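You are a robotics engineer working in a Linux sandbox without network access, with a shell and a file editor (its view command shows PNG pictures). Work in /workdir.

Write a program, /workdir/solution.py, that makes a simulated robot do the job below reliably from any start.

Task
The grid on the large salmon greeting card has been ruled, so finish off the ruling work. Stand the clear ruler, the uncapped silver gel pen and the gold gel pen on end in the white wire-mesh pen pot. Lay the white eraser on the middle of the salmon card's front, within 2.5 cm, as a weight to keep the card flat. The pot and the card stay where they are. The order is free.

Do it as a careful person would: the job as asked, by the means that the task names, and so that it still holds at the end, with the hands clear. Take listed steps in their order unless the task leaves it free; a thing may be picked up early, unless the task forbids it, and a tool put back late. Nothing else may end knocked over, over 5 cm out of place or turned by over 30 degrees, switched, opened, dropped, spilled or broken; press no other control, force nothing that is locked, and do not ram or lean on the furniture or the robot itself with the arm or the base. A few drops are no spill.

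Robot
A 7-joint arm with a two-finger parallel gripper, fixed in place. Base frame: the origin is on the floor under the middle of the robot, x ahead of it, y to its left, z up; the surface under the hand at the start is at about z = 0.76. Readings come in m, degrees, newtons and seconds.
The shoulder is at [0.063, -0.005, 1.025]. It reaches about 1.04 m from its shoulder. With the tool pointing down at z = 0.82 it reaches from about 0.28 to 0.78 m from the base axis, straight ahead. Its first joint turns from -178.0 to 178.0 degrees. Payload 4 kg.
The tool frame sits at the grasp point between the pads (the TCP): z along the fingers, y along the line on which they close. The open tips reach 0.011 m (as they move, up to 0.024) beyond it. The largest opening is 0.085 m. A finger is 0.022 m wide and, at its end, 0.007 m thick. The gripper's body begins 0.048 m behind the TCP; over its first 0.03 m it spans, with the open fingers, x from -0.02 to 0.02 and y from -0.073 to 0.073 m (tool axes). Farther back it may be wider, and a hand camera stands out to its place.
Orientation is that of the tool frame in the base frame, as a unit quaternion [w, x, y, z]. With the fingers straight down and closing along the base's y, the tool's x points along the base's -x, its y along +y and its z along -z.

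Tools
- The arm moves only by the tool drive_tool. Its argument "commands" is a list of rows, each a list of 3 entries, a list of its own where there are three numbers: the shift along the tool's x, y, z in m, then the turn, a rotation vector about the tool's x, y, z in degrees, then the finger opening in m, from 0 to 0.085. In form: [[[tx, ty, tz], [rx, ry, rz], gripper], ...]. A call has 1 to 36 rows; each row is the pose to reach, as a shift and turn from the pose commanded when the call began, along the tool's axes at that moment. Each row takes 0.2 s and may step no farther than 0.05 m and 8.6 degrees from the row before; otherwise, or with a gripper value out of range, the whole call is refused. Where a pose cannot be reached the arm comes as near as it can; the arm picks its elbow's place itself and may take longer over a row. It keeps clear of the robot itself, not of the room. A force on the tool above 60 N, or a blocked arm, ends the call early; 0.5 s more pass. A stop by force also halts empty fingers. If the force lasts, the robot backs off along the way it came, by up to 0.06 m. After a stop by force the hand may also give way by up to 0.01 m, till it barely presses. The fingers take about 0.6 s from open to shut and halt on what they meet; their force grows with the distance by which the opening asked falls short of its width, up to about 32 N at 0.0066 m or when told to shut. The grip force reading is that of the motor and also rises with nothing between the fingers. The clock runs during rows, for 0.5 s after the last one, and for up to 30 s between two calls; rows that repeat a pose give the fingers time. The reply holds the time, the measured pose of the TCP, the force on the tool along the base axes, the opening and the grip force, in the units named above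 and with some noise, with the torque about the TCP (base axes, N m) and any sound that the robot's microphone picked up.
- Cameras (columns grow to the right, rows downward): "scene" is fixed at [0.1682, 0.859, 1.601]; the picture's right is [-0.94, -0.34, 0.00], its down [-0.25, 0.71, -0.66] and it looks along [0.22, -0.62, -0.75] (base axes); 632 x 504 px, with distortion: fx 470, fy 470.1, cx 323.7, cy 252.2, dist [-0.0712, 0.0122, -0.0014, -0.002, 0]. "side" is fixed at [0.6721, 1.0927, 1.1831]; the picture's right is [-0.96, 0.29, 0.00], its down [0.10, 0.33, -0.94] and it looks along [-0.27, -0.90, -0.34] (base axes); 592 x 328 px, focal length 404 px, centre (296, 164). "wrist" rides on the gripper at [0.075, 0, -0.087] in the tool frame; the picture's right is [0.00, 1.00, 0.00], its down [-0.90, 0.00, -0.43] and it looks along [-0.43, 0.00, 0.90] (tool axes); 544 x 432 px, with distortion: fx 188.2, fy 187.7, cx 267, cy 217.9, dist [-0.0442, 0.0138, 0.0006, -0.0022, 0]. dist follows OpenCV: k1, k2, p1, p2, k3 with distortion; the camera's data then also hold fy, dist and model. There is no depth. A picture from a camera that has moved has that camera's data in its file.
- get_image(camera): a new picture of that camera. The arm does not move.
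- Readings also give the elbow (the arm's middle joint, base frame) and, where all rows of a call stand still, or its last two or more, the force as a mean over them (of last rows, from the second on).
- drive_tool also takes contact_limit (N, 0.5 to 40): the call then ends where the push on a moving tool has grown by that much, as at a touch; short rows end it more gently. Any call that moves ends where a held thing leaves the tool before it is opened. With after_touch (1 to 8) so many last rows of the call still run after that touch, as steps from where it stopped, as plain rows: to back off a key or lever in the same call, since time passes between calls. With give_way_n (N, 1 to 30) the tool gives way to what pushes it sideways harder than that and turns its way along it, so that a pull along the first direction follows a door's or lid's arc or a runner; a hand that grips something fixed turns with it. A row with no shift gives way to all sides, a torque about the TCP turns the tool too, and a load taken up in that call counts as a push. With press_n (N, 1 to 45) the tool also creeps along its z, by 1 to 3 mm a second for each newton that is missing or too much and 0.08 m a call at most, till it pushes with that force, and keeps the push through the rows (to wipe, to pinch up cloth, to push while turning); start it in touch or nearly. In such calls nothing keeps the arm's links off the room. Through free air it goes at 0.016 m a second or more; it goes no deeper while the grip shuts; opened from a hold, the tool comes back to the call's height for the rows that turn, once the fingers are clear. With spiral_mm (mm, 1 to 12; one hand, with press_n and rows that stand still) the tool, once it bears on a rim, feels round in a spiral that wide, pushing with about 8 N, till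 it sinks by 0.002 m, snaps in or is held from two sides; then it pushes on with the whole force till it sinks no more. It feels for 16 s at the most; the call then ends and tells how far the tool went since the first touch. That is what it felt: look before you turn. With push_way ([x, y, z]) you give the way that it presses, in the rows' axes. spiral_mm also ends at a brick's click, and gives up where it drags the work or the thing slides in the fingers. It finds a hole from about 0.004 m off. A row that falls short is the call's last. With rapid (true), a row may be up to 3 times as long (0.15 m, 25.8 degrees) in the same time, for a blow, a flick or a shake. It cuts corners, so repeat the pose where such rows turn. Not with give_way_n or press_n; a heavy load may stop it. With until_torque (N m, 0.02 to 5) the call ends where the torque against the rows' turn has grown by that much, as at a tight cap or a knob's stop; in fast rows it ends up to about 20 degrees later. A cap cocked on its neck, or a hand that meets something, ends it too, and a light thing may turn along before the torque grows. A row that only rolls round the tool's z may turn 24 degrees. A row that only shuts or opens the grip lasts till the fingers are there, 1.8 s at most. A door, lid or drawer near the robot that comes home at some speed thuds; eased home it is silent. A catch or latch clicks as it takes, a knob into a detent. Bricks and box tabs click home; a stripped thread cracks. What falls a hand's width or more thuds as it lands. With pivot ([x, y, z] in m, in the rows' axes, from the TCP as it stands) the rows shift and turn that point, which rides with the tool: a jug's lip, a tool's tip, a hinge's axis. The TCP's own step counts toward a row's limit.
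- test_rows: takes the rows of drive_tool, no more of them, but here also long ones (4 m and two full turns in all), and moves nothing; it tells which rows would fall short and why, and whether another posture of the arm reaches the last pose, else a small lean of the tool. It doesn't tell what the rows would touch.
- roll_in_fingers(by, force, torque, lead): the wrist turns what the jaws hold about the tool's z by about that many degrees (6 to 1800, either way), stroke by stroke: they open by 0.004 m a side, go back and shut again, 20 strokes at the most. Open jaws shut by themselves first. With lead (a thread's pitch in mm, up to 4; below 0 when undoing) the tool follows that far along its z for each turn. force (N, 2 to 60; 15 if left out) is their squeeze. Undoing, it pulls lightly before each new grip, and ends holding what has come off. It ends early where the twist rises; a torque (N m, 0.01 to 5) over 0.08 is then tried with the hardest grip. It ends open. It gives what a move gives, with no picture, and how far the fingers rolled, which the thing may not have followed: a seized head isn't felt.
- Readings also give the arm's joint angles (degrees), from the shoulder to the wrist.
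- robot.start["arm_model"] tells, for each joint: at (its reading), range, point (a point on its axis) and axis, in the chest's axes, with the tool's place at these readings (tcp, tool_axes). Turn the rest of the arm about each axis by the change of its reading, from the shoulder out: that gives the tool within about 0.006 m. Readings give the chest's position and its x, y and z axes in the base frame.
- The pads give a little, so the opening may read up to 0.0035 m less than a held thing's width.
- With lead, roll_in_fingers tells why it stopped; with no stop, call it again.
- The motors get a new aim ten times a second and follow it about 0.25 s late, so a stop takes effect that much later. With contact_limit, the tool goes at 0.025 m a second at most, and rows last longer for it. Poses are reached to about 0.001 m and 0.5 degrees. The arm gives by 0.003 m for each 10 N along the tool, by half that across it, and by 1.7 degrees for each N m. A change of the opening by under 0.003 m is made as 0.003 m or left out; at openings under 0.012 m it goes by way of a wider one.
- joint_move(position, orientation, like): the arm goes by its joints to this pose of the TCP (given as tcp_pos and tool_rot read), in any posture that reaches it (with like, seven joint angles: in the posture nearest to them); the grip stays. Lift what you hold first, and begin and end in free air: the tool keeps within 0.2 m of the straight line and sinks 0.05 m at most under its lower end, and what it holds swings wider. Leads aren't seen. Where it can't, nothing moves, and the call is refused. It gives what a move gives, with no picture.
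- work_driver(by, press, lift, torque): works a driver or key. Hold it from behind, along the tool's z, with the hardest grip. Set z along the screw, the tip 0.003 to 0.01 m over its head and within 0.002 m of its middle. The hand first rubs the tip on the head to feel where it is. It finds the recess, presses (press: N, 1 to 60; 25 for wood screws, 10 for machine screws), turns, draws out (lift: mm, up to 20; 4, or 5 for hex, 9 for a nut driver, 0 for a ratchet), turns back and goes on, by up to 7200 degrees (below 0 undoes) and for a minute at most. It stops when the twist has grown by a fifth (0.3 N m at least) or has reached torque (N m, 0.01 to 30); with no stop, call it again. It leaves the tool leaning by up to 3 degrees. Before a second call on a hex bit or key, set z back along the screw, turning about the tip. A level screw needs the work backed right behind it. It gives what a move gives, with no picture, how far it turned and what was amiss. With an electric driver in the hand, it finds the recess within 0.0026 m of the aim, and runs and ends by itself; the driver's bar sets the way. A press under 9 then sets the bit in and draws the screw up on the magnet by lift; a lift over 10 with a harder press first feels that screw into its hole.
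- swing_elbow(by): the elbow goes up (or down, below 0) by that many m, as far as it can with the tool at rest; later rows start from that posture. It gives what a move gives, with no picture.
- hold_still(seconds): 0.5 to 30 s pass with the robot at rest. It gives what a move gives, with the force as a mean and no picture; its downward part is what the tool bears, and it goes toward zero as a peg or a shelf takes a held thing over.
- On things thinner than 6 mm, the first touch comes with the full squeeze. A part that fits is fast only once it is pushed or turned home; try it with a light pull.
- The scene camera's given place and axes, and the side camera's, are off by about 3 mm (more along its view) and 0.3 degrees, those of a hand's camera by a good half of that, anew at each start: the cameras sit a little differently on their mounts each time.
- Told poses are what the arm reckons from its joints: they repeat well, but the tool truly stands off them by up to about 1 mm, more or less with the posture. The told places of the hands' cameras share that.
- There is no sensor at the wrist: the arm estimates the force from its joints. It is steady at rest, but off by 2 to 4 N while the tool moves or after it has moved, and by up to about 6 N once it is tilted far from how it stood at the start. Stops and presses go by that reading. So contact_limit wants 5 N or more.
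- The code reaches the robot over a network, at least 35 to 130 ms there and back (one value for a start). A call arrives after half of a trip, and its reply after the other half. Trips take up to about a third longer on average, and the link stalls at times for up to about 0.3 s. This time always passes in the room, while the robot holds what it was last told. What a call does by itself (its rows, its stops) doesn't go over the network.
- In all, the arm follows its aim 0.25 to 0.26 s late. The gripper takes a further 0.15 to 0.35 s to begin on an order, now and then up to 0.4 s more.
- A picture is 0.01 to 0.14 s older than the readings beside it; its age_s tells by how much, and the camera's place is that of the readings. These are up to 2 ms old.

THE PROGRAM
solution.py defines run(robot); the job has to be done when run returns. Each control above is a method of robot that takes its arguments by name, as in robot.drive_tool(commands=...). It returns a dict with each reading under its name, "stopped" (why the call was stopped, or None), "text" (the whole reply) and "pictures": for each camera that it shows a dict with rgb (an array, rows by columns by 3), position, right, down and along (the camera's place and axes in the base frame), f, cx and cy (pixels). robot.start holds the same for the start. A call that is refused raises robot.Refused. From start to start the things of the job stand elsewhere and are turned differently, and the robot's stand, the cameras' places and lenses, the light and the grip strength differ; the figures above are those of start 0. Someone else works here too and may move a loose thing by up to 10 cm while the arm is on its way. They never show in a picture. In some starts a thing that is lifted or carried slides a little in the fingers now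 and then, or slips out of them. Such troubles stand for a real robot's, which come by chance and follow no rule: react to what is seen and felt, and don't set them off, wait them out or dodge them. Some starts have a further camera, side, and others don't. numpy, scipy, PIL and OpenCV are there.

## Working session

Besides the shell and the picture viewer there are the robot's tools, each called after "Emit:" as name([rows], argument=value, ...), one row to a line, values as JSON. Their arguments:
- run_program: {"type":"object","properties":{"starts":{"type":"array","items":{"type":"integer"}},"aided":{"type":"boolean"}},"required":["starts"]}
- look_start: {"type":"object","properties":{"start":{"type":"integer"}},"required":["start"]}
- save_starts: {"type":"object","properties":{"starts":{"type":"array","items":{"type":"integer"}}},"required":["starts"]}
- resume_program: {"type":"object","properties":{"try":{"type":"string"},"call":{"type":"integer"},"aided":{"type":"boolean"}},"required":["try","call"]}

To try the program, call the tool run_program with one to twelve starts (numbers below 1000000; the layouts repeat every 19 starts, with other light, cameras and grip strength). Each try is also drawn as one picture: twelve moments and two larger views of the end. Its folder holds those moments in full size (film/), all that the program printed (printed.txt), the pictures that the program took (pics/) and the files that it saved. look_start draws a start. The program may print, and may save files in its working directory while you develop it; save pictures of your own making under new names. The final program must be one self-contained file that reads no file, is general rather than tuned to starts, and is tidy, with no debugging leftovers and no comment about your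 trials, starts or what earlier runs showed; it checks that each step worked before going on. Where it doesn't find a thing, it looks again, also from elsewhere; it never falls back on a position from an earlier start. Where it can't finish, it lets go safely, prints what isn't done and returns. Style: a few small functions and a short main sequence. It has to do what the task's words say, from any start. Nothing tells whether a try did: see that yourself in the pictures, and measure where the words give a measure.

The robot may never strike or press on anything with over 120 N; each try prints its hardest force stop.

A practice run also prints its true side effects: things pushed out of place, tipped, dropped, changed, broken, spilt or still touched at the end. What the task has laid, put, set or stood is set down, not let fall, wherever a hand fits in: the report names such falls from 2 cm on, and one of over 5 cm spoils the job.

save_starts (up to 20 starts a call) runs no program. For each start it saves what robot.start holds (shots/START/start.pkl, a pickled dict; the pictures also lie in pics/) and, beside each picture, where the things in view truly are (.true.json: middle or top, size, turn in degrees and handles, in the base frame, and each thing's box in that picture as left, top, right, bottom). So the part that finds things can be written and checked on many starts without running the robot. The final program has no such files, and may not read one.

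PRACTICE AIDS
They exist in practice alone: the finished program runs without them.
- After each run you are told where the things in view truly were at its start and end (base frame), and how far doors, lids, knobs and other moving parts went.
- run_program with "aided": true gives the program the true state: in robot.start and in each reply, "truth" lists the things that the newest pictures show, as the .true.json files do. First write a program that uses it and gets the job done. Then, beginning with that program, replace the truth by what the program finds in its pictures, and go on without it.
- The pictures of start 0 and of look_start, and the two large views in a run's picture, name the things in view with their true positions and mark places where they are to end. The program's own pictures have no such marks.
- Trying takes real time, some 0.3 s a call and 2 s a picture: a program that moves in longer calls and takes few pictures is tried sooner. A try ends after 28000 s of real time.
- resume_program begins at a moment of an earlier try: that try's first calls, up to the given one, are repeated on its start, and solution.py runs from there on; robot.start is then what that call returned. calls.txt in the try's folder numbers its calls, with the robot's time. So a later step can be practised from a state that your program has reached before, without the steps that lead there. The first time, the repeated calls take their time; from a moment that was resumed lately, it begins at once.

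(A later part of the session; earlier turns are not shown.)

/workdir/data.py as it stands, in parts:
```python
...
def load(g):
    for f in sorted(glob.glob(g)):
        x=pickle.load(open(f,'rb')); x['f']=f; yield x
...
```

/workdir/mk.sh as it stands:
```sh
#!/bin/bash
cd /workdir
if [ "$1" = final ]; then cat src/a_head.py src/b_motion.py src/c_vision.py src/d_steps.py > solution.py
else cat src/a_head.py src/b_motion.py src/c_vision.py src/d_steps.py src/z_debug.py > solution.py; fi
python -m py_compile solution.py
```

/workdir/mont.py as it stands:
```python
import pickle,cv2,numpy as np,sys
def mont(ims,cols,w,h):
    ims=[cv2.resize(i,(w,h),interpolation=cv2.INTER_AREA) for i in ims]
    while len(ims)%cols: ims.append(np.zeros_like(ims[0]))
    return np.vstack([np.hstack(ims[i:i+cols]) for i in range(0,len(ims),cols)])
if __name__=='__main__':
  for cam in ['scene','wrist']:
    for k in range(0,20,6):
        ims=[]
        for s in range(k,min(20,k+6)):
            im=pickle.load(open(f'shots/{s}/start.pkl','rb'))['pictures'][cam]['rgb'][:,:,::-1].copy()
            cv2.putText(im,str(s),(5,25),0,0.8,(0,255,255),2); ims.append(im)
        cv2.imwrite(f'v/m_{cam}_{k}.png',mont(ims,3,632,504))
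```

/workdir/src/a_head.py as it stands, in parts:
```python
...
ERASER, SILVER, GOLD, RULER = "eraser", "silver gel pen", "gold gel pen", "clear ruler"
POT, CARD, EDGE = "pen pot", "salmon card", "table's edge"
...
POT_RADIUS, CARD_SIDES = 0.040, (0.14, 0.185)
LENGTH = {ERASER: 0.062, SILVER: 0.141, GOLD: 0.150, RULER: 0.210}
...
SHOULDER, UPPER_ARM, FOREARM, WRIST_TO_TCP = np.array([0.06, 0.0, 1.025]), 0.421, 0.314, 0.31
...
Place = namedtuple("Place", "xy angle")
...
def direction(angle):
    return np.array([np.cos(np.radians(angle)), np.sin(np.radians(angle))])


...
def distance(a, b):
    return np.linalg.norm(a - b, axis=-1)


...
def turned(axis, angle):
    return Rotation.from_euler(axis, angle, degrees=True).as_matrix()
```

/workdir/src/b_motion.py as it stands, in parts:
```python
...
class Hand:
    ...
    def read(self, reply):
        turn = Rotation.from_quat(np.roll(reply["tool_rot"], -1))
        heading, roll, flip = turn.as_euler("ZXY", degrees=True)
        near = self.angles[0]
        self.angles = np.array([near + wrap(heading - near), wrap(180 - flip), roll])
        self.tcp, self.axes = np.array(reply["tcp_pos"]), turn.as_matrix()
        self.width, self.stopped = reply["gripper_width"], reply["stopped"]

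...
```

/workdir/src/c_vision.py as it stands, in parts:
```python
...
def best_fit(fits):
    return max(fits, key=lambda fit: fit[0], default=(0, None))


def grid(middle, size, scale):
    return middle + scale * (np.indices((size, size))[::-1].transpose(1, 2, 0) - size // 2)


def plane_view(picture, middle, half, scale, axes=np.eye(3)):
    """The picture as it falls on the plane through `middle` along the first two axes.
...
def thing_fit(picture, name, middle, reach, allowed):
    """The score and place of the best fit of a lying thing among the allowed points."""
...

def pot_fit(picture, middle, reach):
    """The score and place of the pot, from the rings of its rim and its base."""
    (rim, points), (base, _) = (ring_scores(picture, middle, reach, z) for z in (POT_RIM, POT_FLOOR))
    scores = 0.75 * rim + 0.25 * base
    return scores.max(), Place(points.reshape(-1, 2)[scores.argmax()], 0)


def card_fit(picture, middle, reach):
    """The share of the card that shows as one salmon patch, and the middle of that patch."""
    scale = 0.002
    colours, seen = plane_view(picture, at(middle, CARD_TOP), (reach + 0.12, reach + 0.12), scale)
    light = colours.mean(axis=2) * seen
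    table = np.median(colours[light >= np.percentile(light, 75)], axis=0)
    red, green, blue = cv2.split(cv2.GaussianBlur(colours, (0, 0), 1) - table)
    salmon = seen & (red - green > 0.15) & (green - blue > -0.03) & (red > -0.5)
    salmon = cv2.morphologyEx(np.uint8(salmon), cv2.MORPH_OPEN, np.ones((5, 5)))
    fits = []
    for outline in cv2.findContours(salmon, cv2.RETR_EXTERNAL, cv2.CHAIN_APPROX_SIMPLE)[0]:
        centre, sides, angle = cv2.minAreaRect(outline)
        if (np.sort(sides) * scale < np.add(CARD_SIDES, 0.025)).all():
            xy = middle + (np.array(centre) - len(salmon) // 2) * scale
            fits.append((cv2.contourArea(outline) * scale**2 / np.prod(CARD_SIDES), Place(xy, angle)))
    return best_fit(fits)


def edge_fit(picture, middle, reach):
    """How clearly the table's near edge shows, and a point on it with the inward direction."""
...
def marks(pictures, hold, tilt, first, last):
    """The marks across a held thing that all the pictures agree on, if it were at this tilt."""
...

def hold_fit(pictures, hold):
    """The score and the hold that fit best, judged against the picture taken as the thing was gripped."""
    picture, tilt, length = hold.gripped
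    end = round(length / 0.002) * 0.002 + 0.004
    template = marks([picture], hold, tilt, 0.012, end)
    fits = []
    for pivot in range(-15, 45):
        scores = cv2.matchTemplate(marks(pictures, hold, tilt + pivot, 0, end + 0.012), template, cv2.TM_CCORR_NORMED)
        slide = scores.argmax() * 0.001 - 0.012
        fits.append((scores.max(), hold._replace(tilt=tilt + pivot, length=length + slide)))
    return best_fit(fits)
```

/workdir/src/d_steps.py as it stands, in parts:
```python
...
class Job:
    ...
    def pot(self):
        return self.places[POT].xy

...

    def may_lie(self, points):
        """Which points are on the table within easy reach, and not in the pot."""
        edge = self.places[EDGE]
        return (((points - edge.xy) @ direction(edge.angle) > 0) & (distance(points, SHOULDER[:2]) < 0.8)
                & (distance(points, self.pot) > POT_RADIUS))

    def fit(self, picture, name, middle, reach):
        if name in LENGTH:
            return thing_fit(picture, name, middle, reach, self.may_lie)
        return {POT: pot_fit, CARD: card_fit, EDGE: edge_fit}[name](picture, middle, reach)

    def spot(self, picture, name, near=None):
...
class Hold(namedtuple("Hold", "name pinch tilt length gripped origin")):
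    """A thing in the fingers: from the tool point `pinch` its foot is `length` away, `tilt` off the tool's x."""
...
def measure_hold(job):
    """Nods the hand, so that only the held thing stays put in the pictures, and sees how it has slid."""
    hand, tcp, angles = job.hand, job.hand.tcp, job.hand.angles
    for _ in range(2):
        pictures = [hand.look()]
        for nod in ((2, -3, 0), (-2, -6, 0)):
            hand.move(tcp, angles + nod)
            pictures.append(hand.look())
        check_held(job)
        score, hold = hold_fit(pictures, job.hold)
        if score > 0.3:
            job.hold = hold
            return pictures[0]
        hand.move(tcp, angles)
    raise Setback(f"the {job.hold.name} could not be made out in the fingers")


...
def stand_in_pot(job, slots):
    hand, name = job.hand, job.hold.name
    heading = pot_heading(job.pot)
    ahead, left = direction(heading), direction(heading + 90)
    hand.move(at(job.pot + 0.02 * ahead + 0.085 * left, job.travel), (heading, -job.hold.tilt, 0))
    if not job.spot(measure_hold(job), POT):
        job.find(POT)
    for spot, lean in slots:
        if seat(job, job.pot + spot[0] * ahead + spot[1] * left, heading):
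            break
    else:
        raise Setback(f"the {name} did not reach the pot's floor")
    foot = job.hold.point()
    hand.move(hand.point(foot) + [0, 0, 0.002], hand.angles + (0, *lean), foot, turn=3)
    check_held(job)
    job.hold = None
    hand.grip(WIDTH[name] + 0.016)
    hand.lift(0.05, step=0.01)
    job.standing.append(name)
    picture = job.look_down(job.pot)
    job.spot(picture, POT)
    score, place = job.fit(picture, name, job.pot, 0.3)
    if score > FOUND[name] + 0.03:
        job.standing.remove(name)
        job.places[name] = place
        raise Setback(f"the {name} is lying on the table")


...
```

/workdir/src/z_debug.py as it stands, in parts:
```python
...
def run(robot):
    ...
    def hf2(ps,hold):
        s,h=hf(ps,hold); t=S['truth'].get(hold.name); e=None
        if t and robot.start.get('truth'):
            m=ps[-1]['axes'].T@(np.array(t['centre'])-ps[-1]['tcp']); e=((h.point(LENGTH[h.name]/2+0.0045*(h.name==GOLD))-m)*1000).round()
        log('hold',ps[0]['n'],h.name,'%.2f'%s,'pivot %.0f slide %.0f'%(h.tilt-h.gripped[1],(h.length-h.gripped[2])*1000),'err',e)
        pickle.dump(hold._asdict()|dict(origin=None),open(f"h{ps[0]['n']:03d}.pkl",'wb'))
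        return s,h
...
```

View /workdir/v/a.png

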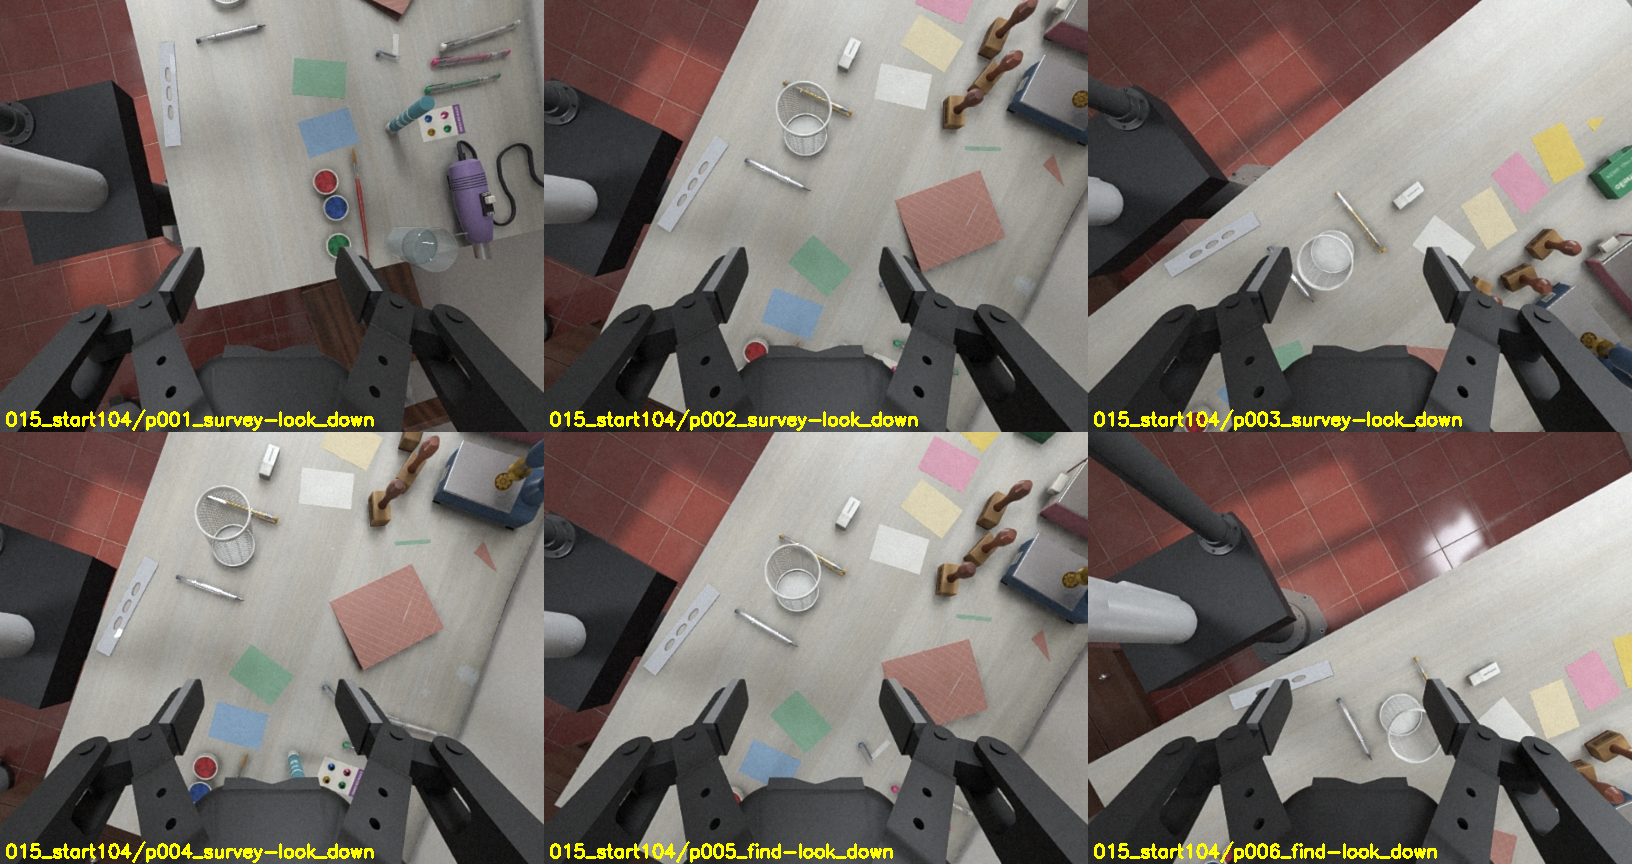

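```bash
cd /workdir && python - <<'E'
def edit(f,*pairs):
    s=open(f).read()
    for a,b in zip(pairs[::2],pairs[1::2]):
        assert s.count(a)==1,(s.count(a),a); s=s.replace(a,b)
    open(f,'w').write(s)
open('ed.py','w').write('''def edit(f,*pairs):
    s=open(f).read()
    for a,b in zip(pairs[::2],pairs[1::2]):
        assert s.count(a)==1,(s.count(a),a); s=s.replace(a,b)
    open(f,'w').write(s)
''')
edit('src/c_vision.py',
'def pot_fit(picture, middle, reach):','def pot_fit(picture, middle, reach, allowed):',
'scores = 0.75 * rim + 0.25 * base','scores = (0.75 * rim + 0.25 * base) * allowed(points)',
'def card_fit(picture, middle, reach):','def card_fit(picture, middle, reach, allowed):',
'''    light = colours.mean(axis=2) * seen
    table = np.median(colours[light >= np.percentile(light, 75)], axis=0)
''','''    seen &= allowed(grid(middle, len(seen), scale))
    if not seen.any():
        return 0, None
    table = np.median(colours[seen], axis=0)
''',
'''            fits.append((cv2.contourArea(outline) * scale**2 / np.prod(CARD_SIDES), Place(xy, angle)))''',
'''            share = cv2.contourArea(outline) * scale**2 / np.prod(CARD_SIDES)
            fits.append((min(share, 1 / share), Place(xy, angle)))''')
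edit('src/d_steps.py',
'''    def may_lie(self, points):
        """Which points are on the table within easy reach, and not in the pot."""
        edge = self.places[EDGE]
        return (((points - edge.xy) @ direction(edge.angle) > 0) & (distance(points, SHOULDER[:2]) < 0.8)
                & (distance(points, self.pot) > POT_RADIUS))

    def fit(self, picture, name, middle, reach):
        if name in LENGTH:
            return thing_fit(picture, name, middle, reach, self.may_lie)
        return {POT: pot_fit, CARD: card_fit, EDGE: edge_fit}[name](picture, middle, reach)
''','''    def on_table(self, points):
        return (points - self.places[EDGE].xy) @ direction(self.places[EDGE].angle) > 0

    def may_lie(self, points):
        """Which points are on the table, within reach and not in the pot."""
        return self.on_table(points) & (distance(points, SHOULDER[:2]) < 0.82) & (distance(points, self.pot) > POT_RADIUS)

    def fit(self, picture, name, middle, reach):
        if name == EDGE:
            return edge_fit(picture, middle, reach)
        if name in LENGTH:
            return thing_fit(picture, name, middle, reach, self.may_lie)
        return (pot_fit if name == POT else card_fit)(picture, middle, reach, self.on_table)
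''',
'job.pot + 0.02 * ahead + 0.085 * left','job.pot + 0.05 * ahead + 0.085 * left')
edit('src/z_debug.py','LENGTH[h.name]/2+0.0045*','LENGTH[h.name]/2-0.0045*')
E
cat > evh.py <<'E'
import sys,time
exec(open('src/a_head.py').read()+open('src/b_motion.py').read()+open('src/c_vision.py').read()+open('src/d_steps.py').read())
from data import *
np.set_printoptions(suppress=True,precision=2,linewidth=200)
D=[]
for g in sys.argv[1:]:
  for f in sorted(glob.glob(g+'/h*.pkl')):
    h=Hold(**pickle.load(open(f,'rb'))); n=int(f[-7:-4]); d=f[:-9]
    xs=[next(load(f'{d}/p{n+i:03d}*')) for i in range(3)]; x0=next(load(f"{d}/p{h.gripped[0]['n']:03d}*"))
    if h.name not in xs[-1]['truth']: continue
    v0,v=[x['R'].T@(np.array(x['truth'][h.name]['centre'])-x['p'])-h.pinch for x in (x0,xs[-1])]
    dt=np.degrees(np.arctan2(v[2],v[0])-np.arctan2(v0[2],v0[0])); ds=np.hypot(v[0],v[2])-np.hypot(v0[0],v0[2])
    D.append((f[5:-4],h,[x['pic'] for x in xs],dt,ds))
def maps(h,ps):
    picture,tilt,length=h.gripped; end=round(length/0.002)*0.002+0.004
    t=marks([picture],h,tilt,0.012,end)
    return np.array([cv2.matchTemplate(marks(ps,h,tilt+p,0,end+0.012),t,cv2.TM_CCORR_NORMED)[0] for p in range(-15,45)])
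if __name__=='__main__':
  M=[maps(h,ps) for _,h,ps,_,_ in D]
  print('true slides',np.sort([d[4]*1000 for d in D])[[0,1,2,-3,-2,-1]],'pivots',np.sort([d[3] for d in D])[[0,1,-4,-3,-2,-1]])
  for pen in (0,0.01,0.02,0.03):
    R={}
    for (f,h,ps,dt,ds),m in zip(D,M):
        s=m-pen*np.abs(np.arange(-12,13)); i,j=np.unravel_index(s.argmax(),s.shape)
        far=s[np.abs(np.arange(60)-i)>5].max()
        R.setdefault(h.name,[]).append((round(float(abs(i-15-dt)),1),f,round(float(m[i,j]),2),round(float(s[i,j]-far),2)))
    print('pen',pen)
    for n,r in R.items(): print('  ',n,len(r),sorted(r)[::-1][:2],'min score',min(x[2] for x in r),'min margin',min(x[3] for x in r))
E
python evh.py 'runs/015_*'; ./mk.sh
```

```text
true slides [-2.44 -0.93 -0.76  1.92  1.96  2.62] pivots [-1.59 -1.33  0.26  0.35  0.63  0.77]
pen 0
   silver gel pen 14 [(5.2, '015_start101/h018', 0.58, 0.04), (4.0, '015_start104/h054', 0.35, 0.01)] min score 0.35 min margin 0.0
   gold gel pen 12 [(1.6, '015_start104/h047', 0.69, 0.34), (1.3, '015_start100/h026', 0.69, 0.25)] min score 0.49 min margin 0.15
   clear ruler 12 [(1.6, '015_start102/h039', 0.64, 0.21), (1.2, '015_start103/h039', 0.53, 0.17)] min score 0.52 min margin 0.16
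pen 0.01
   silver gel pen 14 [(3.0, '015_start104/h054', 0.33, 0.03), (2.0, '015_start104/h057', 0.48, 0.1)] min score 0.33 min margin 0.03
   gold gel pen 12 [(1.6, '015_start104/h047', 0.69, 0.37), (1.3, '015_start100/h026', 0.69, 0.33)] min score 0.49 min margin 0.18
   clear ruler 12 [(1.6, '015_start102/h039', 0.64, 0.22), (1.2, '015_start103/h039', 0.53, 0.19)] min score 0.52 min margin 0.18
pen 0.02
   silver gel pen 14 [(3.0, '015_start104/h054', 0.33, 0.07), (2.0, '015_start104/h057', 0.48, 0.13)] min score 0.33 min margin 0.04
   gold gel pen 12 [(1.6, '015_start104/h047', 0.69, 0.36), (1.3, '015_start100/h026', 0.69, 0.34)] min score 0.49 min margin 0.19
   clear ruler 12 [(1.6, '015_start102/h039', 0.64, 0.23), (1.2, '015_start103/h039', 0.53, 0.21)] min score 0.52 min margin 0.18
pen 0.03
   silver gel pen 14 [(3.0, '015_start104/h054', 0.33, 0.11), (2.0, '015_start104/h057', 0.48, 0.16)] min score 0.33 min margin 0.04
   gold gel pen 12 [(1.3, '015_start105/h028', 0.64, 0.32), (1.3, '015_start100/h026', 0.69, 0.35)] min score 0.49 min margin 0.2
   clear ruler 12 [(1.2, '015_start103/h039', 0.53, 0.23), (1.0, '015_start102/h042', 0.59, 0.27)] min score 0.52 min margin 0.18
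```

```bash
cd /workdir && cat > t11.py <<'E'
exec(open('evh.py').read().split("if __name__")[0])
from mont import mont
ims=[]
for f,h,ps,dt,ds in D:
    if h.name!=SILVER: continue
    m=maps(h,ps); s=m-0.015*np.abs(np.arange(-12,13)); i,j=np.unravel_index(s.argmax(),s.shape); far=np.abs(np.arange(60)-i)>5; k=np.where(far,s.max(1),-1).argmax()
    if s[i,j]-s[k].max()>0.16: continue
    picture,tilt,length=h.gripped
    def st(p):
        axes=p['axes']@turned('Y',-tilt)
        c,_=plane_view(p,p['tcp']+p['axes']@h.pinch+axes[:,0]*0.075,(0.075,0.008),0.0002,axes)
        im=np.exp(c)-8; return np.clip(im*150/np.percentile(im,70),0,255).astype(np.uint8)[:,:,::-1]
    def mk(ps): return cv2.resize(np.uint8(128+127*marks(ps,h,tilt,0,0.15)[...,0]),(751,40),interpolation=cv2.INTER_NEAREST)[...,None].repeat(3,2)
    im=np.vstack([st(picture),mk([picture]),st(ps[0]),mk(ps)]); cv2.putText(im,f'{f} {m[i,j]:.2f} p{i-15} alt p{k-15} {s[k].max():.2f}',(5,15),0,0.55,(0,0,255),2); ims.append(im)
cv2.imwrite('v/a.png',mont(ims[:8],2,751,242))
E
python t11.py 'runs/015_*'
```

```text
(no output)
```

View /workdir/v/a.png

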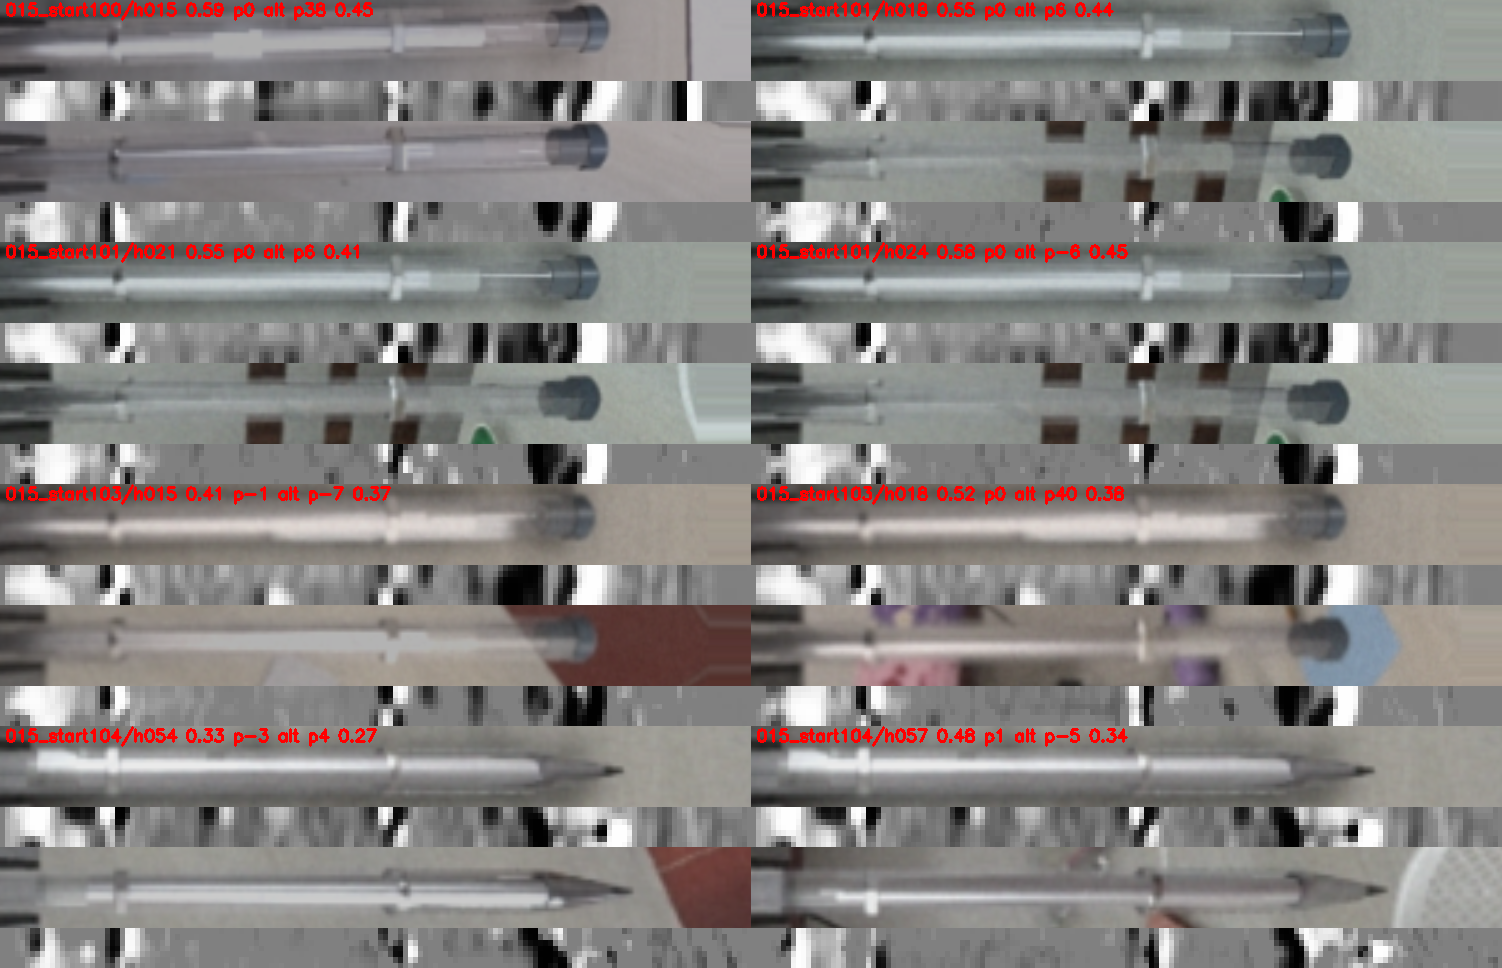

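```bash
cd /workdir && cat > t12.py <<'E'
exec(open('evh.py').read().split("if __name__")[0])
def maps2(h,ps,ext,ab,first):
    picture,tilt,length=h.gripped; end=round(length/0.002)*0.002+0.004
    def mk(*a):
        m=marks(*a)
        if ab: m=np.dstack([m,ab*cv2.GaussianBlur(np.abs(m[...,0]),(0,0),1)**2])
        return m
    t=mk([picture],h,tilt,first,end); t=np.pad(t,((0,0),(0,ext),(0,0)))
    return np.array([cv2.matchTemplate(mk(ps,h,tilt+p,first-0.012,end+0.012+ext/1000),t,cv2.TM_CCORR_NORMED)[0] for p in range(-15,45)])
for ext,ab,first in ((0,0,0.012),(100,0,0.012),(100,0,0.02),(100,1,0.02),(100,2,0.02)):
    R={}
    for f,h,ps,dt,ds in D:
        m=maps2(h,ps,ext,ab,first)
        s=m-0.015*np.abs(np.arange(-12,13)); i,j=np.unravel_index(s.argmax(),s.shape)
        far=s[np.abs(np.arange(60)-i)>9].max()
        R.setdefault(h.name,[]).append((round(float(abs(i-15-dt)),1),round(float(m[i,j]),2),round(float(s[i,j]-far),2)))
    print(ext,ab,first,end=': ')
    for n,r in R.items(): r=np.array(r); print(n[:5],'err',r[:,0].max(),'score',r[:,1].min(),'margin',np.sort(r[:,2])[:2],end=' | ')
    print()
E
python t12.py 'runs/015_*'
```

```text
0 0 0.012: silve err 3.0 score 0.33 margin [0.05 0.05] | gold  err 1.6 score 0.49 margin [0.18 0.24] | clear err 1.6 score 0.52 margin [0.23 0.26] | 
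100 0 0.012: silve err 3.0 score 0.33 margin [0.09 0.1 ] | gold  err 1.6 score 0.49 margin [0.29 0.35] | clear err 1.6 score 0.52 margin [0.23 0.27] | 
100 0 0.02: silve err 3.0 score 0.34 margin [0.1  0.11] | gold  err 1.3 score 0.49 margin [0.29 0.35] | clear err 1.6 score 0.51 margin [0.23 0.25] | 
100 1 0.02: silve err 3.0 score 0.39 margin [0.09 0.1 ] | gold  err 1.3 score 0.5 margin [0.29 0.32] | clear err 1.2 score 0.5 margin [0.21 0.25] | 
100 2 0.02: silve err 1.0 score 0.46 margin [0.08 0.09] | gold  err 1.3 score 0.52 margin [0.25 0.26] | clear err 1.2 score 0.5 margin [0.19 0.23] | 
```

```bash
cd /workdir && python - <<'E'
from ed import edit
s=open('src/c_vision.py').read()
a=s.index('def hold_fit')
s=s[:a]+'''def hold_fit(pictures, hold):
    """The score and the hold that fit best, judged against the picture taken as the thing was gripped."""
    picture, tilt, length = hold.gripped
    end, slides = round(length / 0.002) * 0.002 + 0.004, np.arange(-12, 13) * 0.001
    template = np.pad(marks([picture], hold, tilt, 0.02, end), ((0, 0), (0, 100), (0, 0)))
    fits = []
    for pivot in range(-15, 45):
        layers = marks(pictures, hold, tilt + pivot, 0.02 + slides[0], end + 0.1 + slides[-1])
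        scores = cv2.matchTemplate(layers, template, cv2.TM_CCORR_NORMED)[0] - 15 * np.abs(slides)
        fits.append((scores.max(), hold._replace(tilt=tilt + pivot, length=length + slides[scores.argmax()])))
    return best_fit(fits)


'''
open('src/c_vision.py','w').write(s)
edit('src/d_steps.py','if score > 0.3:','if score > 0.22:')
E
./mk.sh
```

```text
(no output)
```

Emit:
run_program(starts=[106,107,108,109,110,111,112,113], aided=true)

```text
start 106: the program ran to its end; ended at 349 s after 160 calls; force stops 0; side effects: none; picture: runs/016_start106/film.png
truly, at the start (base frame, m): clear ruler middle [0.313, 0.247, 0.761], turned -170.0 degrees; pen pot middle [0.404, 0.076, 0.809], turned -141.0 degrees; silver gel pen middle [0.38, 0.18, 0.764], turned -90.0 degrees; gold gel pen middle [0.38, 0.35, 0.765], turned -90.0 degrees; eraser middle [0.375, 0.459, 0.766], turned -90.0 degrees; card front top [0.721, 0.251, 0.767], turned -90.0 degrees; glue stick cap middle [0.645, -0.075, 0.835], turned -90.0 degrees; green note card middle [0.53, 0.055, 0.76], turned -107.0 degrees; blue note card middle [0.522, -0.055, 0.76], turned -85.0 degrees; glue stick middle [0.645, -0.075, 0.801], turned -90.0 degrees; red paint pan middle [0.49, -0.15, 0.766], turned -90.0 degrees; grey pen cap middle [0.671, 0.066, 0.765], turned 60.0 degrees; green finished card cover middle [0.862, -0.115, 1.13], turned to 55.0 degrees (shut 1.0, open 178.0); blue paint pan middle [0.498, -0.203, 0.766], turned -90.0 degrees; art brush middle [0.55, -0.21, 0.765], turned 86.0 degrees; white card offcut middle [0.695, 0.085, 0.76], turned -15.0 degrees
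truly, at the end (base frame, m): clear ruler middle [0.421, 0.048, 0.868], turned -57.0 degrees; pen pot middle [0.404, 0.076, 0.809], turned -141.0 degrees; silver gel pen middle [0.4, 0.072, 0.822], turned 4.0 degrees; gold gel pen middle [0.41, 0.085, 0.826], turned -132.0 degrees; eraser middle [0.723, 0.249, 0.767], turned 21.0 degrees; card front top [0.722, 0.25, 0.761], turned -90.0 degrees; gold pen cap middle [0.437, 0.088, 0.869], turned -126.0 degrees; glue stick cap middle [0.645, -0.075, 0.835], turned -90.0 degrees; red paint pan middle [0.49, -0.15, 0.766], turned -90.0 degrees; blue note card middle [0.522, -0.055, 0.76], turned -85.0 degrees; blue paint pan middle [0.498, -0.203, 0.766], turned -90.0 degrees; glue stick middle [0.645, -0.075, 0.801], turned -90.0 degrees; green note card middle [0.53, 0.055, 0.76], turned -107.0 degrees; art brush middle [0.55, -0.21, 0.765], turned 86.0 degrees; green paint pan middle [0.487, -0.275, 0.766], turned -90.0 degrees; brush water cup middle [0.61, -0.298, 0.803], turned -90.0 degrees
truly, parts that move: green finished card cover turns from 1 (shut) to 178 (open) degrees: 55 at the start, 55 to 55 on the way, 55 at the end; heat tool switch slides from 0 (shut) to 13 (open) mm: 0 at the start, 0 to 0 on the way, 0 at the end; card cover turns from 0 (shut) to 178 (open) degrees: 4.9 at the start, -0 to 4.9 on the way, 0.4 at the end; embossing press lever turns from 0 (shut) to 50 (open) degrees: -0 at the start, -0 to -0 on the way, -0 at the end
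Done.
t 348.7 pictures 43

start 107: the program ran to its end; ended at 333 s after 165 calls; force stops 0; side effects: none; picture: runs/016_start107/film.png
truly, at the start (base frame, m): clear ruler middle [0.308, 0.357, 0.761], turned -3.0 degrees; pen pot middle [0.232, 0.209, 0.809], turned 16.0 degrees; silver gel pen middle [0.38, 0.28, 0.764], turned -90.0 degrees; gold gel pen middle [0.38, 0.45, 0.765], turned -90.0 degrees; eraser middle [0.403, 0.552, 0.766], turned -90.0 degrees; card front top [0.721, 0.35, 0.767], turned -90.0 degrees; gold pen cap middle [0.433, 0.449, 0.766], turned -90.0 degrees; green note card middle [0.53, 0.155, 0.76], turned -107.0 degrees
truly, at the end (base frame, m): clear ruler middle [0.256, 0.187, 0.869], turned 137.0 degrees; pen pot middle [0.232, 0.209, 0.809], turned 16.0 degrees; silver gel pen middle [0.227, 0.203, 0.824], turned -92.0 degrees; gold gel pen middle [0.237, 0.22, 0.826], turned -120.0 degrees; eraser middle [0.723, 0.348, 0.767], turned -152.0 degrees; card front top [0.722, 0.35, 0.761], turned -90.0 degrees; gold pen cap middle [0.263, 0.226, 0.869], turned -122.0 degrees; green note card middle [0.53, 0.155, 0.76], turned -107.0 degrees; blue note card middle [0.522, 0.045, 0.76], turned -85.0 degrees; glue stick cap middle [0.645, 0.025, 0.835], turned -90.0 degrees; red paint pan middle [0.49, -0.05, 0.766], turned -90.0 degrees; glue stick middle [0.645, 0.025, 0.801], turned -90.0 degrees; grey pen cap middle [0.671, 0.166, 0.765], turned 60.0 degrees; white card offcut middle [0.695, 0.185, 0.76], turned -15.0 degrees; blue paint pan middle [0.498, -0.103, 0.766], turned -90.0 degrees; art brush middle [0.55, -0.11, 0.765], turned 86.0 degrees
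truly, parts that move: heat tool switch slides from 0 (shut) to 13 (open) mm: 0 at the start, 0 to 0 on the way, 0 at the end; card cover turns from 0 (shut) to 178 (open) degrees: 4.9 at the start, -0 to 4.9 on the way, 0.3 at the end; embossing press lever turns from 0 (shut) to 50 (open) degrees: -0 at the start, -0 to -0 on the way, -0 at the end
Done.
t 333.3 pictures 46

start 108: the program ran to its end; ended at 333 s after 159 calls; force stops 0; side effects: none; picture: runs/016_start108/film.png
truly, at the start (base frame, m): clear ruler middle [0.291, 0.297, 0.761], turned 70.0 degrees; pen pot middle [0.452, -0.06, 0.809], turned -178.0 degrees; silver gel pen middle [0.43, 0.28, 0.764], turned -90.0 degrees; gold gel pen middle [0.43, 0.45, 0.765], turned -90.0 degrees; eraser middle [0.466, 0.571, 0.766], turned -90.0 degrees; card front top [0.771, 0.351, 0.767], turned -90.0 degrees; red paint pan middle [0.54, -0.05, 0.766], turned -90.0 degrees; glue stick cap middle [0.695, 0.025, 0.835], turned -90.0 degrees; blue note card middle [0.572, 0.045, 0.76], turned -85.0 degrees; blue paint pan middle [0.548, -0.103, 0.766], turned -90.0 degrees; green note card middle [0.58, 0.155, 0.76], turned -107.0 degrees; glue stick middle [0.695, 0.025, 0.801], turned -90.0 degrees; art brush middle [0.6, -0.11, 0.765], turned 86.0 degrees; green paint pan middle [0.537, -0.175, 0.766], turned -90.0 degrees; brush water cup middle [0.66, -0.198, 0.803], turned -90.0 degrees; grey pen cap middle [0.721, 0.166, 0.765], turned 60.0 degrees
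truly, at the end (base frame, m): clear ruler middle [0.458, -0.091, 0.869], turned 106.0 degrees; pen pot middle [0.452, -0.061, 0.809], turned -178.0 degrees; silver gel pen middle [0.431, -0.064, 0.831], turned -132.0 degrees; gold gel pen middle [0.45, -0.035, 0.833], turned -171.0 degrees; eraser middle [0.774, 0.349, 0.767], turned -154.0 degrees; card front top [0.772, 0.35, 0.761], turned -90.0 degrees; gold pen cap middle [0.459, -0.026, 0.882], turned -173.0 degrees; green paint pan middle [0.537, -0.175, 0.766], turned -90.0 degrees; blue paint pan middle [0.548, -0.103, 0.766], turned -90.0 degrees; red paint pan middle [0.54, -0.05, 0.766], turned -90.0 degrees; brush water cup middle [0.66, -0.198, 0.803], turned -90.0 degrees; art brush middle [0.6, -0.11, 0.765], turned 86.0 degrees; blue note card middle [0.572, 0.045, 0.76], turned -85.0 degrees; glue stick cap middle [0.695, 0.025, 0.835], turned -90.0 degrees; glue stick middle [0.695, 0.025, 0.801], turned -90.0 degrees
truly, parts that move: heat tool switch slides from 0 (shut) to 13 (open) mm: 0 at the start, 0 to 0 on the way, 0 at the end; card cover turns from 0 (shut) to 178 (open) degrees: 4.9 at the start, -0 to 4.9 on the way, 0.3 at the end; embossing press lever turns from 0 (shut) to 50 (open) degrees: -0 at the start, -0 to -0 on the way, -0 at the end
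Done.
t 332.9 pictures 43

start 109: the program ran to its end; ended at 389 s after 193 calls; force stops 0; side effects: none; picture: runs/016_start109/film.png
truly, at the start (base frame, m): clear ruler middle [0.365, 0.299, 0.761], turned 5.0 degrees; pen pot middle [0.403, 0.045, 0.809], turned 8.0 degrees; silver gel pen middle [0.38, 0.23, 0.764], turned -90.0 degrees; gold gel pen middle [0.38, 0.4, 0.765], turned -90.0 degrees; eraser middle [0.404, 0.538, 0.766], turned -90.0 degrees; card front top [0.721, 0.3, 0.767], turned -90.0 degrees
truly, at the end (base frame, m): clear ruler middle [0.418, 0.016, 0.867], turned 119.0 degrees; pen pot middle [0.403, 0.045, 0.809], turned 8.0 degrees; silver gel pen middle [0.396, 0.042, 0.824], turned -119.0 degrees; gold gel pen middle [0.398, 0.07, 0.833], turned -153.0 degrees; eraser middle [0.725, 0.299, 0.767], turned -156.0 degrees; card front top [0.722, 0.3, 0.761], turned -90.0 degrees; gold pen cap middle [0.406, 0.081, 0.882], turned -155.0 degrees; red paint pan middle [0.49, -0.1, 0.766], turned -90.0 degrees; blue paint pan middle [0.498, -0.153, 0.766], turned -90.0 degrees; glue stick cap middle [0.645, -0.025, 0.835], turned -90.0 degrees; art brush middle [0.55, -0.16, 0.765], turned 86.0 degrees; green paint pan middle [0.487, -0.225, 0.766], turned -90.0 degrees; blue note card middle [0.522, -0.005, 0.76], turned -85.0 degrees; glue stick middle [0.645, -0.025, 0.801], turned -90.0 degrees; brush water cup middle [0.61, -0.248, 0.803], turned -90.0 degrees; green note card middle [0.53, 0.105, 0.76], turned -107.0 degrees
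truly, parts that move: heat tool switch slides from 0 (shut) to 13 (open) mm: 0 at the start, 0 to 0 on the way, 0 at the end; card cover turns from 0 (shut) to 178 (open) degrees: 4.9 at the start, -0 to 4.9 on the way, 0.3 at the end; embossing press lever turns from 0 (shut) to 50 (open) degrees: -0 at the start, -0 to -0 on the way, -0 at the end; green finished card cover turns from 1 (shut) to 178 (open) degrees: 55 at the start, 55 to 55 on the way, 55 at the end
Setback: the move was stopped in row 10: the held thing left the tool; the commanded pose is now the measured one.
Done.
t 388.9 pictures 53

start 110: the program ran to its end; ended at 361 s after 180 calls; force stops 0; side effects: none; picture: runs/016_start110/film.png
truly, at the start (base frame, m): clear ruler middle [0.226, 0.244, 0.761], turned -75.0 degrees; pen pot middle [0.404, -0.009, 0.809], turned 60.0 degrees; silver gel pen middle [0.38, 0.18, 0.764], turned -90.0 degrees; gold gel pen middle [0.38, 0.35, 0.765], turned -90.0 degrees; eraser middle [0.374, 0.481, 0.766], turned -90.0 degrees; card front top [0.721, 0.25, 0.767], turned -90.0 degrees; gold pen cap middle [0.433, 0.349, 0.766], turned -90.0 degrees
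truly, at the end (base frame, m): clear ruler middle [0.412, -0.04, 0.868], turned -76.0 degrees; pen pot middle [0.404, -0.009, 0.809], turned 60.0 degrees; silver gel pen middle [0.384, -0.013, 0.831], turned -129.0 degrees; gold gel pen middle [0.401, 0.017, 0.833], turned -166.0 degrees; eraser middle [0.724, 0.248, 0.767], turned -159.0 degrees; card front top [0.722, 0.25, 0.761], turned -90.0 degrees; gold pen cap middle [0.41, 0.027, 0.882], turned -168.0 degrees; red paint pan middle [0.49, -0.15, 0.766], turned -90.0 degrees; blue paint pan middle [0.498, -0.203, 0.766], turned -90.0 degrees; green paint pan middle [0.487, -0.275, 0.766], turned -90.0 degrees; art brush middle [0.55, -0.21, 0.765], turned 86.0 degrees; glue stick cap middle [0.645, -0.075, 0.835], turned -90.0 degrees; blue note card middle [0.522, -0.055, 0.76], turned -85.0 degrees; glue stick middle [0.645, -0.075, 0.801], turned -90.0 degrees; brush water cup middle [0.61, -0.298, 0.803], turned -90.0 degrees; green note card middle [0.53, 0.055, 0.76], turned -107.0 degrees
truly, parts that move: heat tool switch slides from 0 (shut) to 13 (open) mm: 0 at the start, 0 to 0 on the way, 0 at the end; card cover turns from 0 (shut) to 178 (open) degrees: 4.9 at the start, -0 to 4.9 on the way, 0.4 at the end; embossing press lever turns from 0 (shut) to 50 (open) degrees: -0 at the start, -0 to -0 on the way, -0 at the end
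Setback: the silver gel pen is not in the fingers as planned.
Done.
t 360.5 pictures 47

start 111: the program ran to its end; ended at 332 s after 159 calls; force stops 0; side effects: none; picture: runs/016_start111/film.png
truly, at the start (base frame, m): clear ruler middle [0.223, 0.303, 0.761], turned -85.0 degrees; pen pot middle [0.29, 0.05, 0.809], turned -143.0 degrees; silver gel pen middle [0.38, 0.18, 0.764], turned -90.0 degrees; gold gel pen middle [0.38, 0.35, 0.765], turned -90.0 degrees; eraser middle [0.425, 0.455, 0.766], turned -90.0 degrees; card front top [0.721, 0.25, 0.767], turned -90.0 degrees; glue stick cap middle [0.645, -0.075, 0.835], turned -90.0 degrees; green note card middle [0.53, 0.055, 0.76], turned -107.0 degrees; blue note card middle [0.522, -0.055, 0.76], turned -85.0 degrees; glue stick middle [0.645, -0.075, 0.801], turned -90.0 degrees; red paint pan middle [0.49, -0.15, 0.766], turned -90.0 degrees; grey pen cap middle [0.671, 0.066, 0.765], turned 60.0 degrees; blue paint pan middle [0.498, -0.203, 0.766], turned -90.0 degrees; white card offcut middle [0.695, 0.085, 0.76], turned -15.0 degrees; art brush middle [0.55, -0.21, 0.765], turned 86.0 degrees; green finished card cover middle [0.862, -0.115, 1.13], turned to 55.0 degrees (shut 1.0, open 178.0)
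truly, at the end (base frame, m): clear ruler middle [0.306, 0.023, 0.869], turned -61.0 degrees; pen pot middle [0.29, 0.05, 0.809], turned -143.0 degrees; silver gel pen middle [0.276, 0.037, 0.831], turned -140.0 degrees; gold gel pen middle [0.284, 0.075, 0.833], turned -153.0 degrees; eraser middle [0.725, 0.249, 0.767], turned -159.0 degrees; card front top [0.722, 0.25, 0.761], turned -90.0 degrees; gold pen cap middle [0.289, 0.087, 0.882], turned -157.0 degrees; glue stick cap middle [0.645, -0.075, 0.835], turned -90.0 degrees; red paint pan middle [0.49, -0.15, 0.766], turned -90.0 degrees; blue note card middle [0.522, -0.055, 0.76], turned -85.0 degrees; blue paint pan middle [0.498, -0.203, 0.766], turned -90.0 degrees; glue stick middle [0.645, -0.075, 0.801], turned -90.0 degrees; green note card middle [0.53, 0.055, 0.76], turned -107.0 degrees; art brush middle [0.55, -0.21, 0.765], turned 86.0 degrees; green paint pan middle [0.487, -0.275, 0.766], turned -90.0 degrees; brush water cup middle [0.61, -0.298, 0.803], turned -90.0 degrees
truly, parts that move: green finished card cover turns from 1 (shut) to 178 (open) degrees: 55 at the start, 55 to 55 on the way, 55 at the end; heat tool switch slides from 0 (shut) to 13 (open) mm: 0 at the start, 0 to 0 on the way, 0 at the end; card cover turns from 0 (shut) to 178 (open) degrees: 4.9 at the start, -0 to 4.9 on the way, 0.4 at the end; embossing press lever turns from 0 (shut) to 50 (open) degrees: -0 at the start, -0 to -0 on the way, -0 at the end
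Done.
t 331.3 pictures 43

start 112: the program ran to its end; ended at 623 s after 286 calls; force stops 0; side effects: none; picture: runs/016_start112/film.png
truly, at the start (base frame, m): clear ruler middle [0.279, 0.378, 0.761], turned -96.0 degrees; pen pot middle [0.467, 0.264, 0.809], turned -173.0 degrees; silver gel pen middle [0.43, 0.18, 0.764], turned -90.0 degrees; gold gel pen middle [0.43, 0.35, 0.765], turned -90.0 degrees; eraser middle [0.496, 0.478, 0.766], turned -90.0 degrees; card front top [0.771, 0.25, 0.767], turned -90.0 degrees; glue stick cap middle [0.695, -0.075, 0.835], turned -90.0 degrees; red paint pan middle [0.54, -0.15, 0.766], turned -90.0 degrees; blue note card middle [0.572, -0.055, 0.76], turned -85.0 degrees; blue paint pan middle [0.548, -0.203, 0.766], turned -90.0 degrees; glue stick middle [0.695, -0.075, 0.801], turned -90.0 degrees; art brush middle [0.6, -0.21, 0.765], turned 86.0 degrees; green note card middle [0.58, 0.055, 0.76], turned -107.0 degrees; green paint pan middle [0.537, -0.275, 0.766], turned -90.0 degrees
truly, at the end (base frame, m): clear ruler middle [0.496, 0.248, 0.868], turned -28.0 degrees; pen pot middle [0.467, 0.264, 0.809], turned -173.0 degrees; silver gel pen middle [0.469, 0.273, 0.822], turned 76.0 degrees; gold gel pen middle [0.46, 0.247, 0.832], turned 75.0 degrees; eraser middle [0.775, 0.247, 0.767], turned -161.0 degrees; card front top [0.772, 0.25, 0.761], turned -90.0 degrees; green note card middle [0.58, 0.055, 0.76], turned -107.0 degrees; gold pen cap middle [0.468, 0.269, 0.787], turned 72.0 degrees; glue stick cap middle [0.695, -0.075, 0.835], turned -90.0 degrees; grey pen cap middle [0.721, 0.066, 0.765], turned 60.0 degrees; blue note card middle [0.572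, -0.055, 0.76], turned -85.0 degrees; white card offcut middle [0.745, 0.085, 0.76], turned -15.0 degrees; glue stick middle [0.695, -0.075, 0.801], turned -90.0 degrees; card cover middle [0.771, 0.25, 0.761], turned to 0.3 degrees (shut 0.0, open 178.0); salmon greeting card middle [0.77, 0.25, 0.76], turned -90.0 degrees; red paint pan middle [0.54, -0.15, 0.766], turned -90.0 degrees
truly, parts that move: heat tool switch slides from 0 (shut) to 13 (open) mm: 0 at the start, 0 to 0 on the way, 0 at the end; card cover turns from 0 (shut) to 178 (open) degrees: 4.9 at the start, -0 to 4.9 on the way, 0.3 at the end; embossing press lever turns from 0 (shut) to 50 (open) degrees: -0 at the start, -0 to -0 on the way, -0 at the end; punch catch drawer slides from 0 (shut) to 115 (open) mm: 0 at the start, 0 to 0 on the way, 0 at the end
Setback: the clear ruler was not found.
Setback: the clear ruler was not found.
Setback: the clear ruler was not found.
Setback: the clear ruler was not found.
Done.
t 623.0 pictures 94

start 113: the program ran to its end; ended at 393 s after 189 calls; force stops 0; side effects: none; picture: runs/016_start113/film.png
truly, at the start (base frame, m): clear ruler middle [0.259, 0.432, 0.761], turned -97.0 degrees; pen pot middle [0.345, 0.176, 0.809], turned 174.0 degrees; silver gel pen middle [0.38, 0.28, 0.764], turned -90.0 degrees; gold gel pen middle [0.38, 0.45, 0.765], turned -90.0 degrees; eraser middle [0.386, 0.589, 0.766], turned -90.0 degrees; card front top [0.721, 0.35, 0.767], turned -90.0 degrees
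truly, at the end (base frame, m): clear ruler middle [0.369, 0.156, 0.857], turned -36.0 degrees; pen pot middle [0.345, 0.176, 0.809], turned 174.0 degrees; silver gel pen middle [0.337, 0.17, 0.825], turned -144.0 degrees; gold gel pen middle [0.328, 0.198, 0.832], turned -135.0 degrees; eraser middle [0.724, 0.347, 0.767], turned -152.0 degrees; card front top [0.721, 0.35, 0.761], turned -90.0 degrees; gold pen cap middle [0.339, 0.211, 0.882], turned -130.0 degrees; glue stick cap middle [0.645, 0.025, 0.835], turned -90.0 degrees; blue note card middle [0.522, 0.045, 0.76], turned -85.0 degrees; red paint pan middle [0.49, -0.05, 0.766], turned -90.0 degrees; green note card middle [0.53, 0.155, 0.76], turned -107.0 degrees; glue stick middle [0.645, 0.025, 0.801], turned -90.0 degrees; blue paint pan middle [0.498, -0.103, 0.766], turned -90.0 degrees; art brush middle [0.55, -0.11, 0.765], turned 86.0 degrees; green paint pan middle [0.487, -0.175, 0.766], turned -90.0 degrees; grey pen cap middle [0.671, 0.166, 0.765], turned 60.0 degrees
truly, parts that move: heat tool switch slides from 0 (shut) to 13 (open) mm: 0 at the start, 0 to 0 on the way, 0 at the end; card cover turns from 0 (shut) to 178 (open) degrees: 4.9 at the start, -0 to 4.9 on the way, 0.3 at the end; embossing press lever turns from 0 (shut) to 50 (open) degrees: -0 at the start, -0 to -0 on the way, -0 at the end
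Setback: the clear ruler does not jut out far enough.
Done.
t 392.6 pictures 47
```

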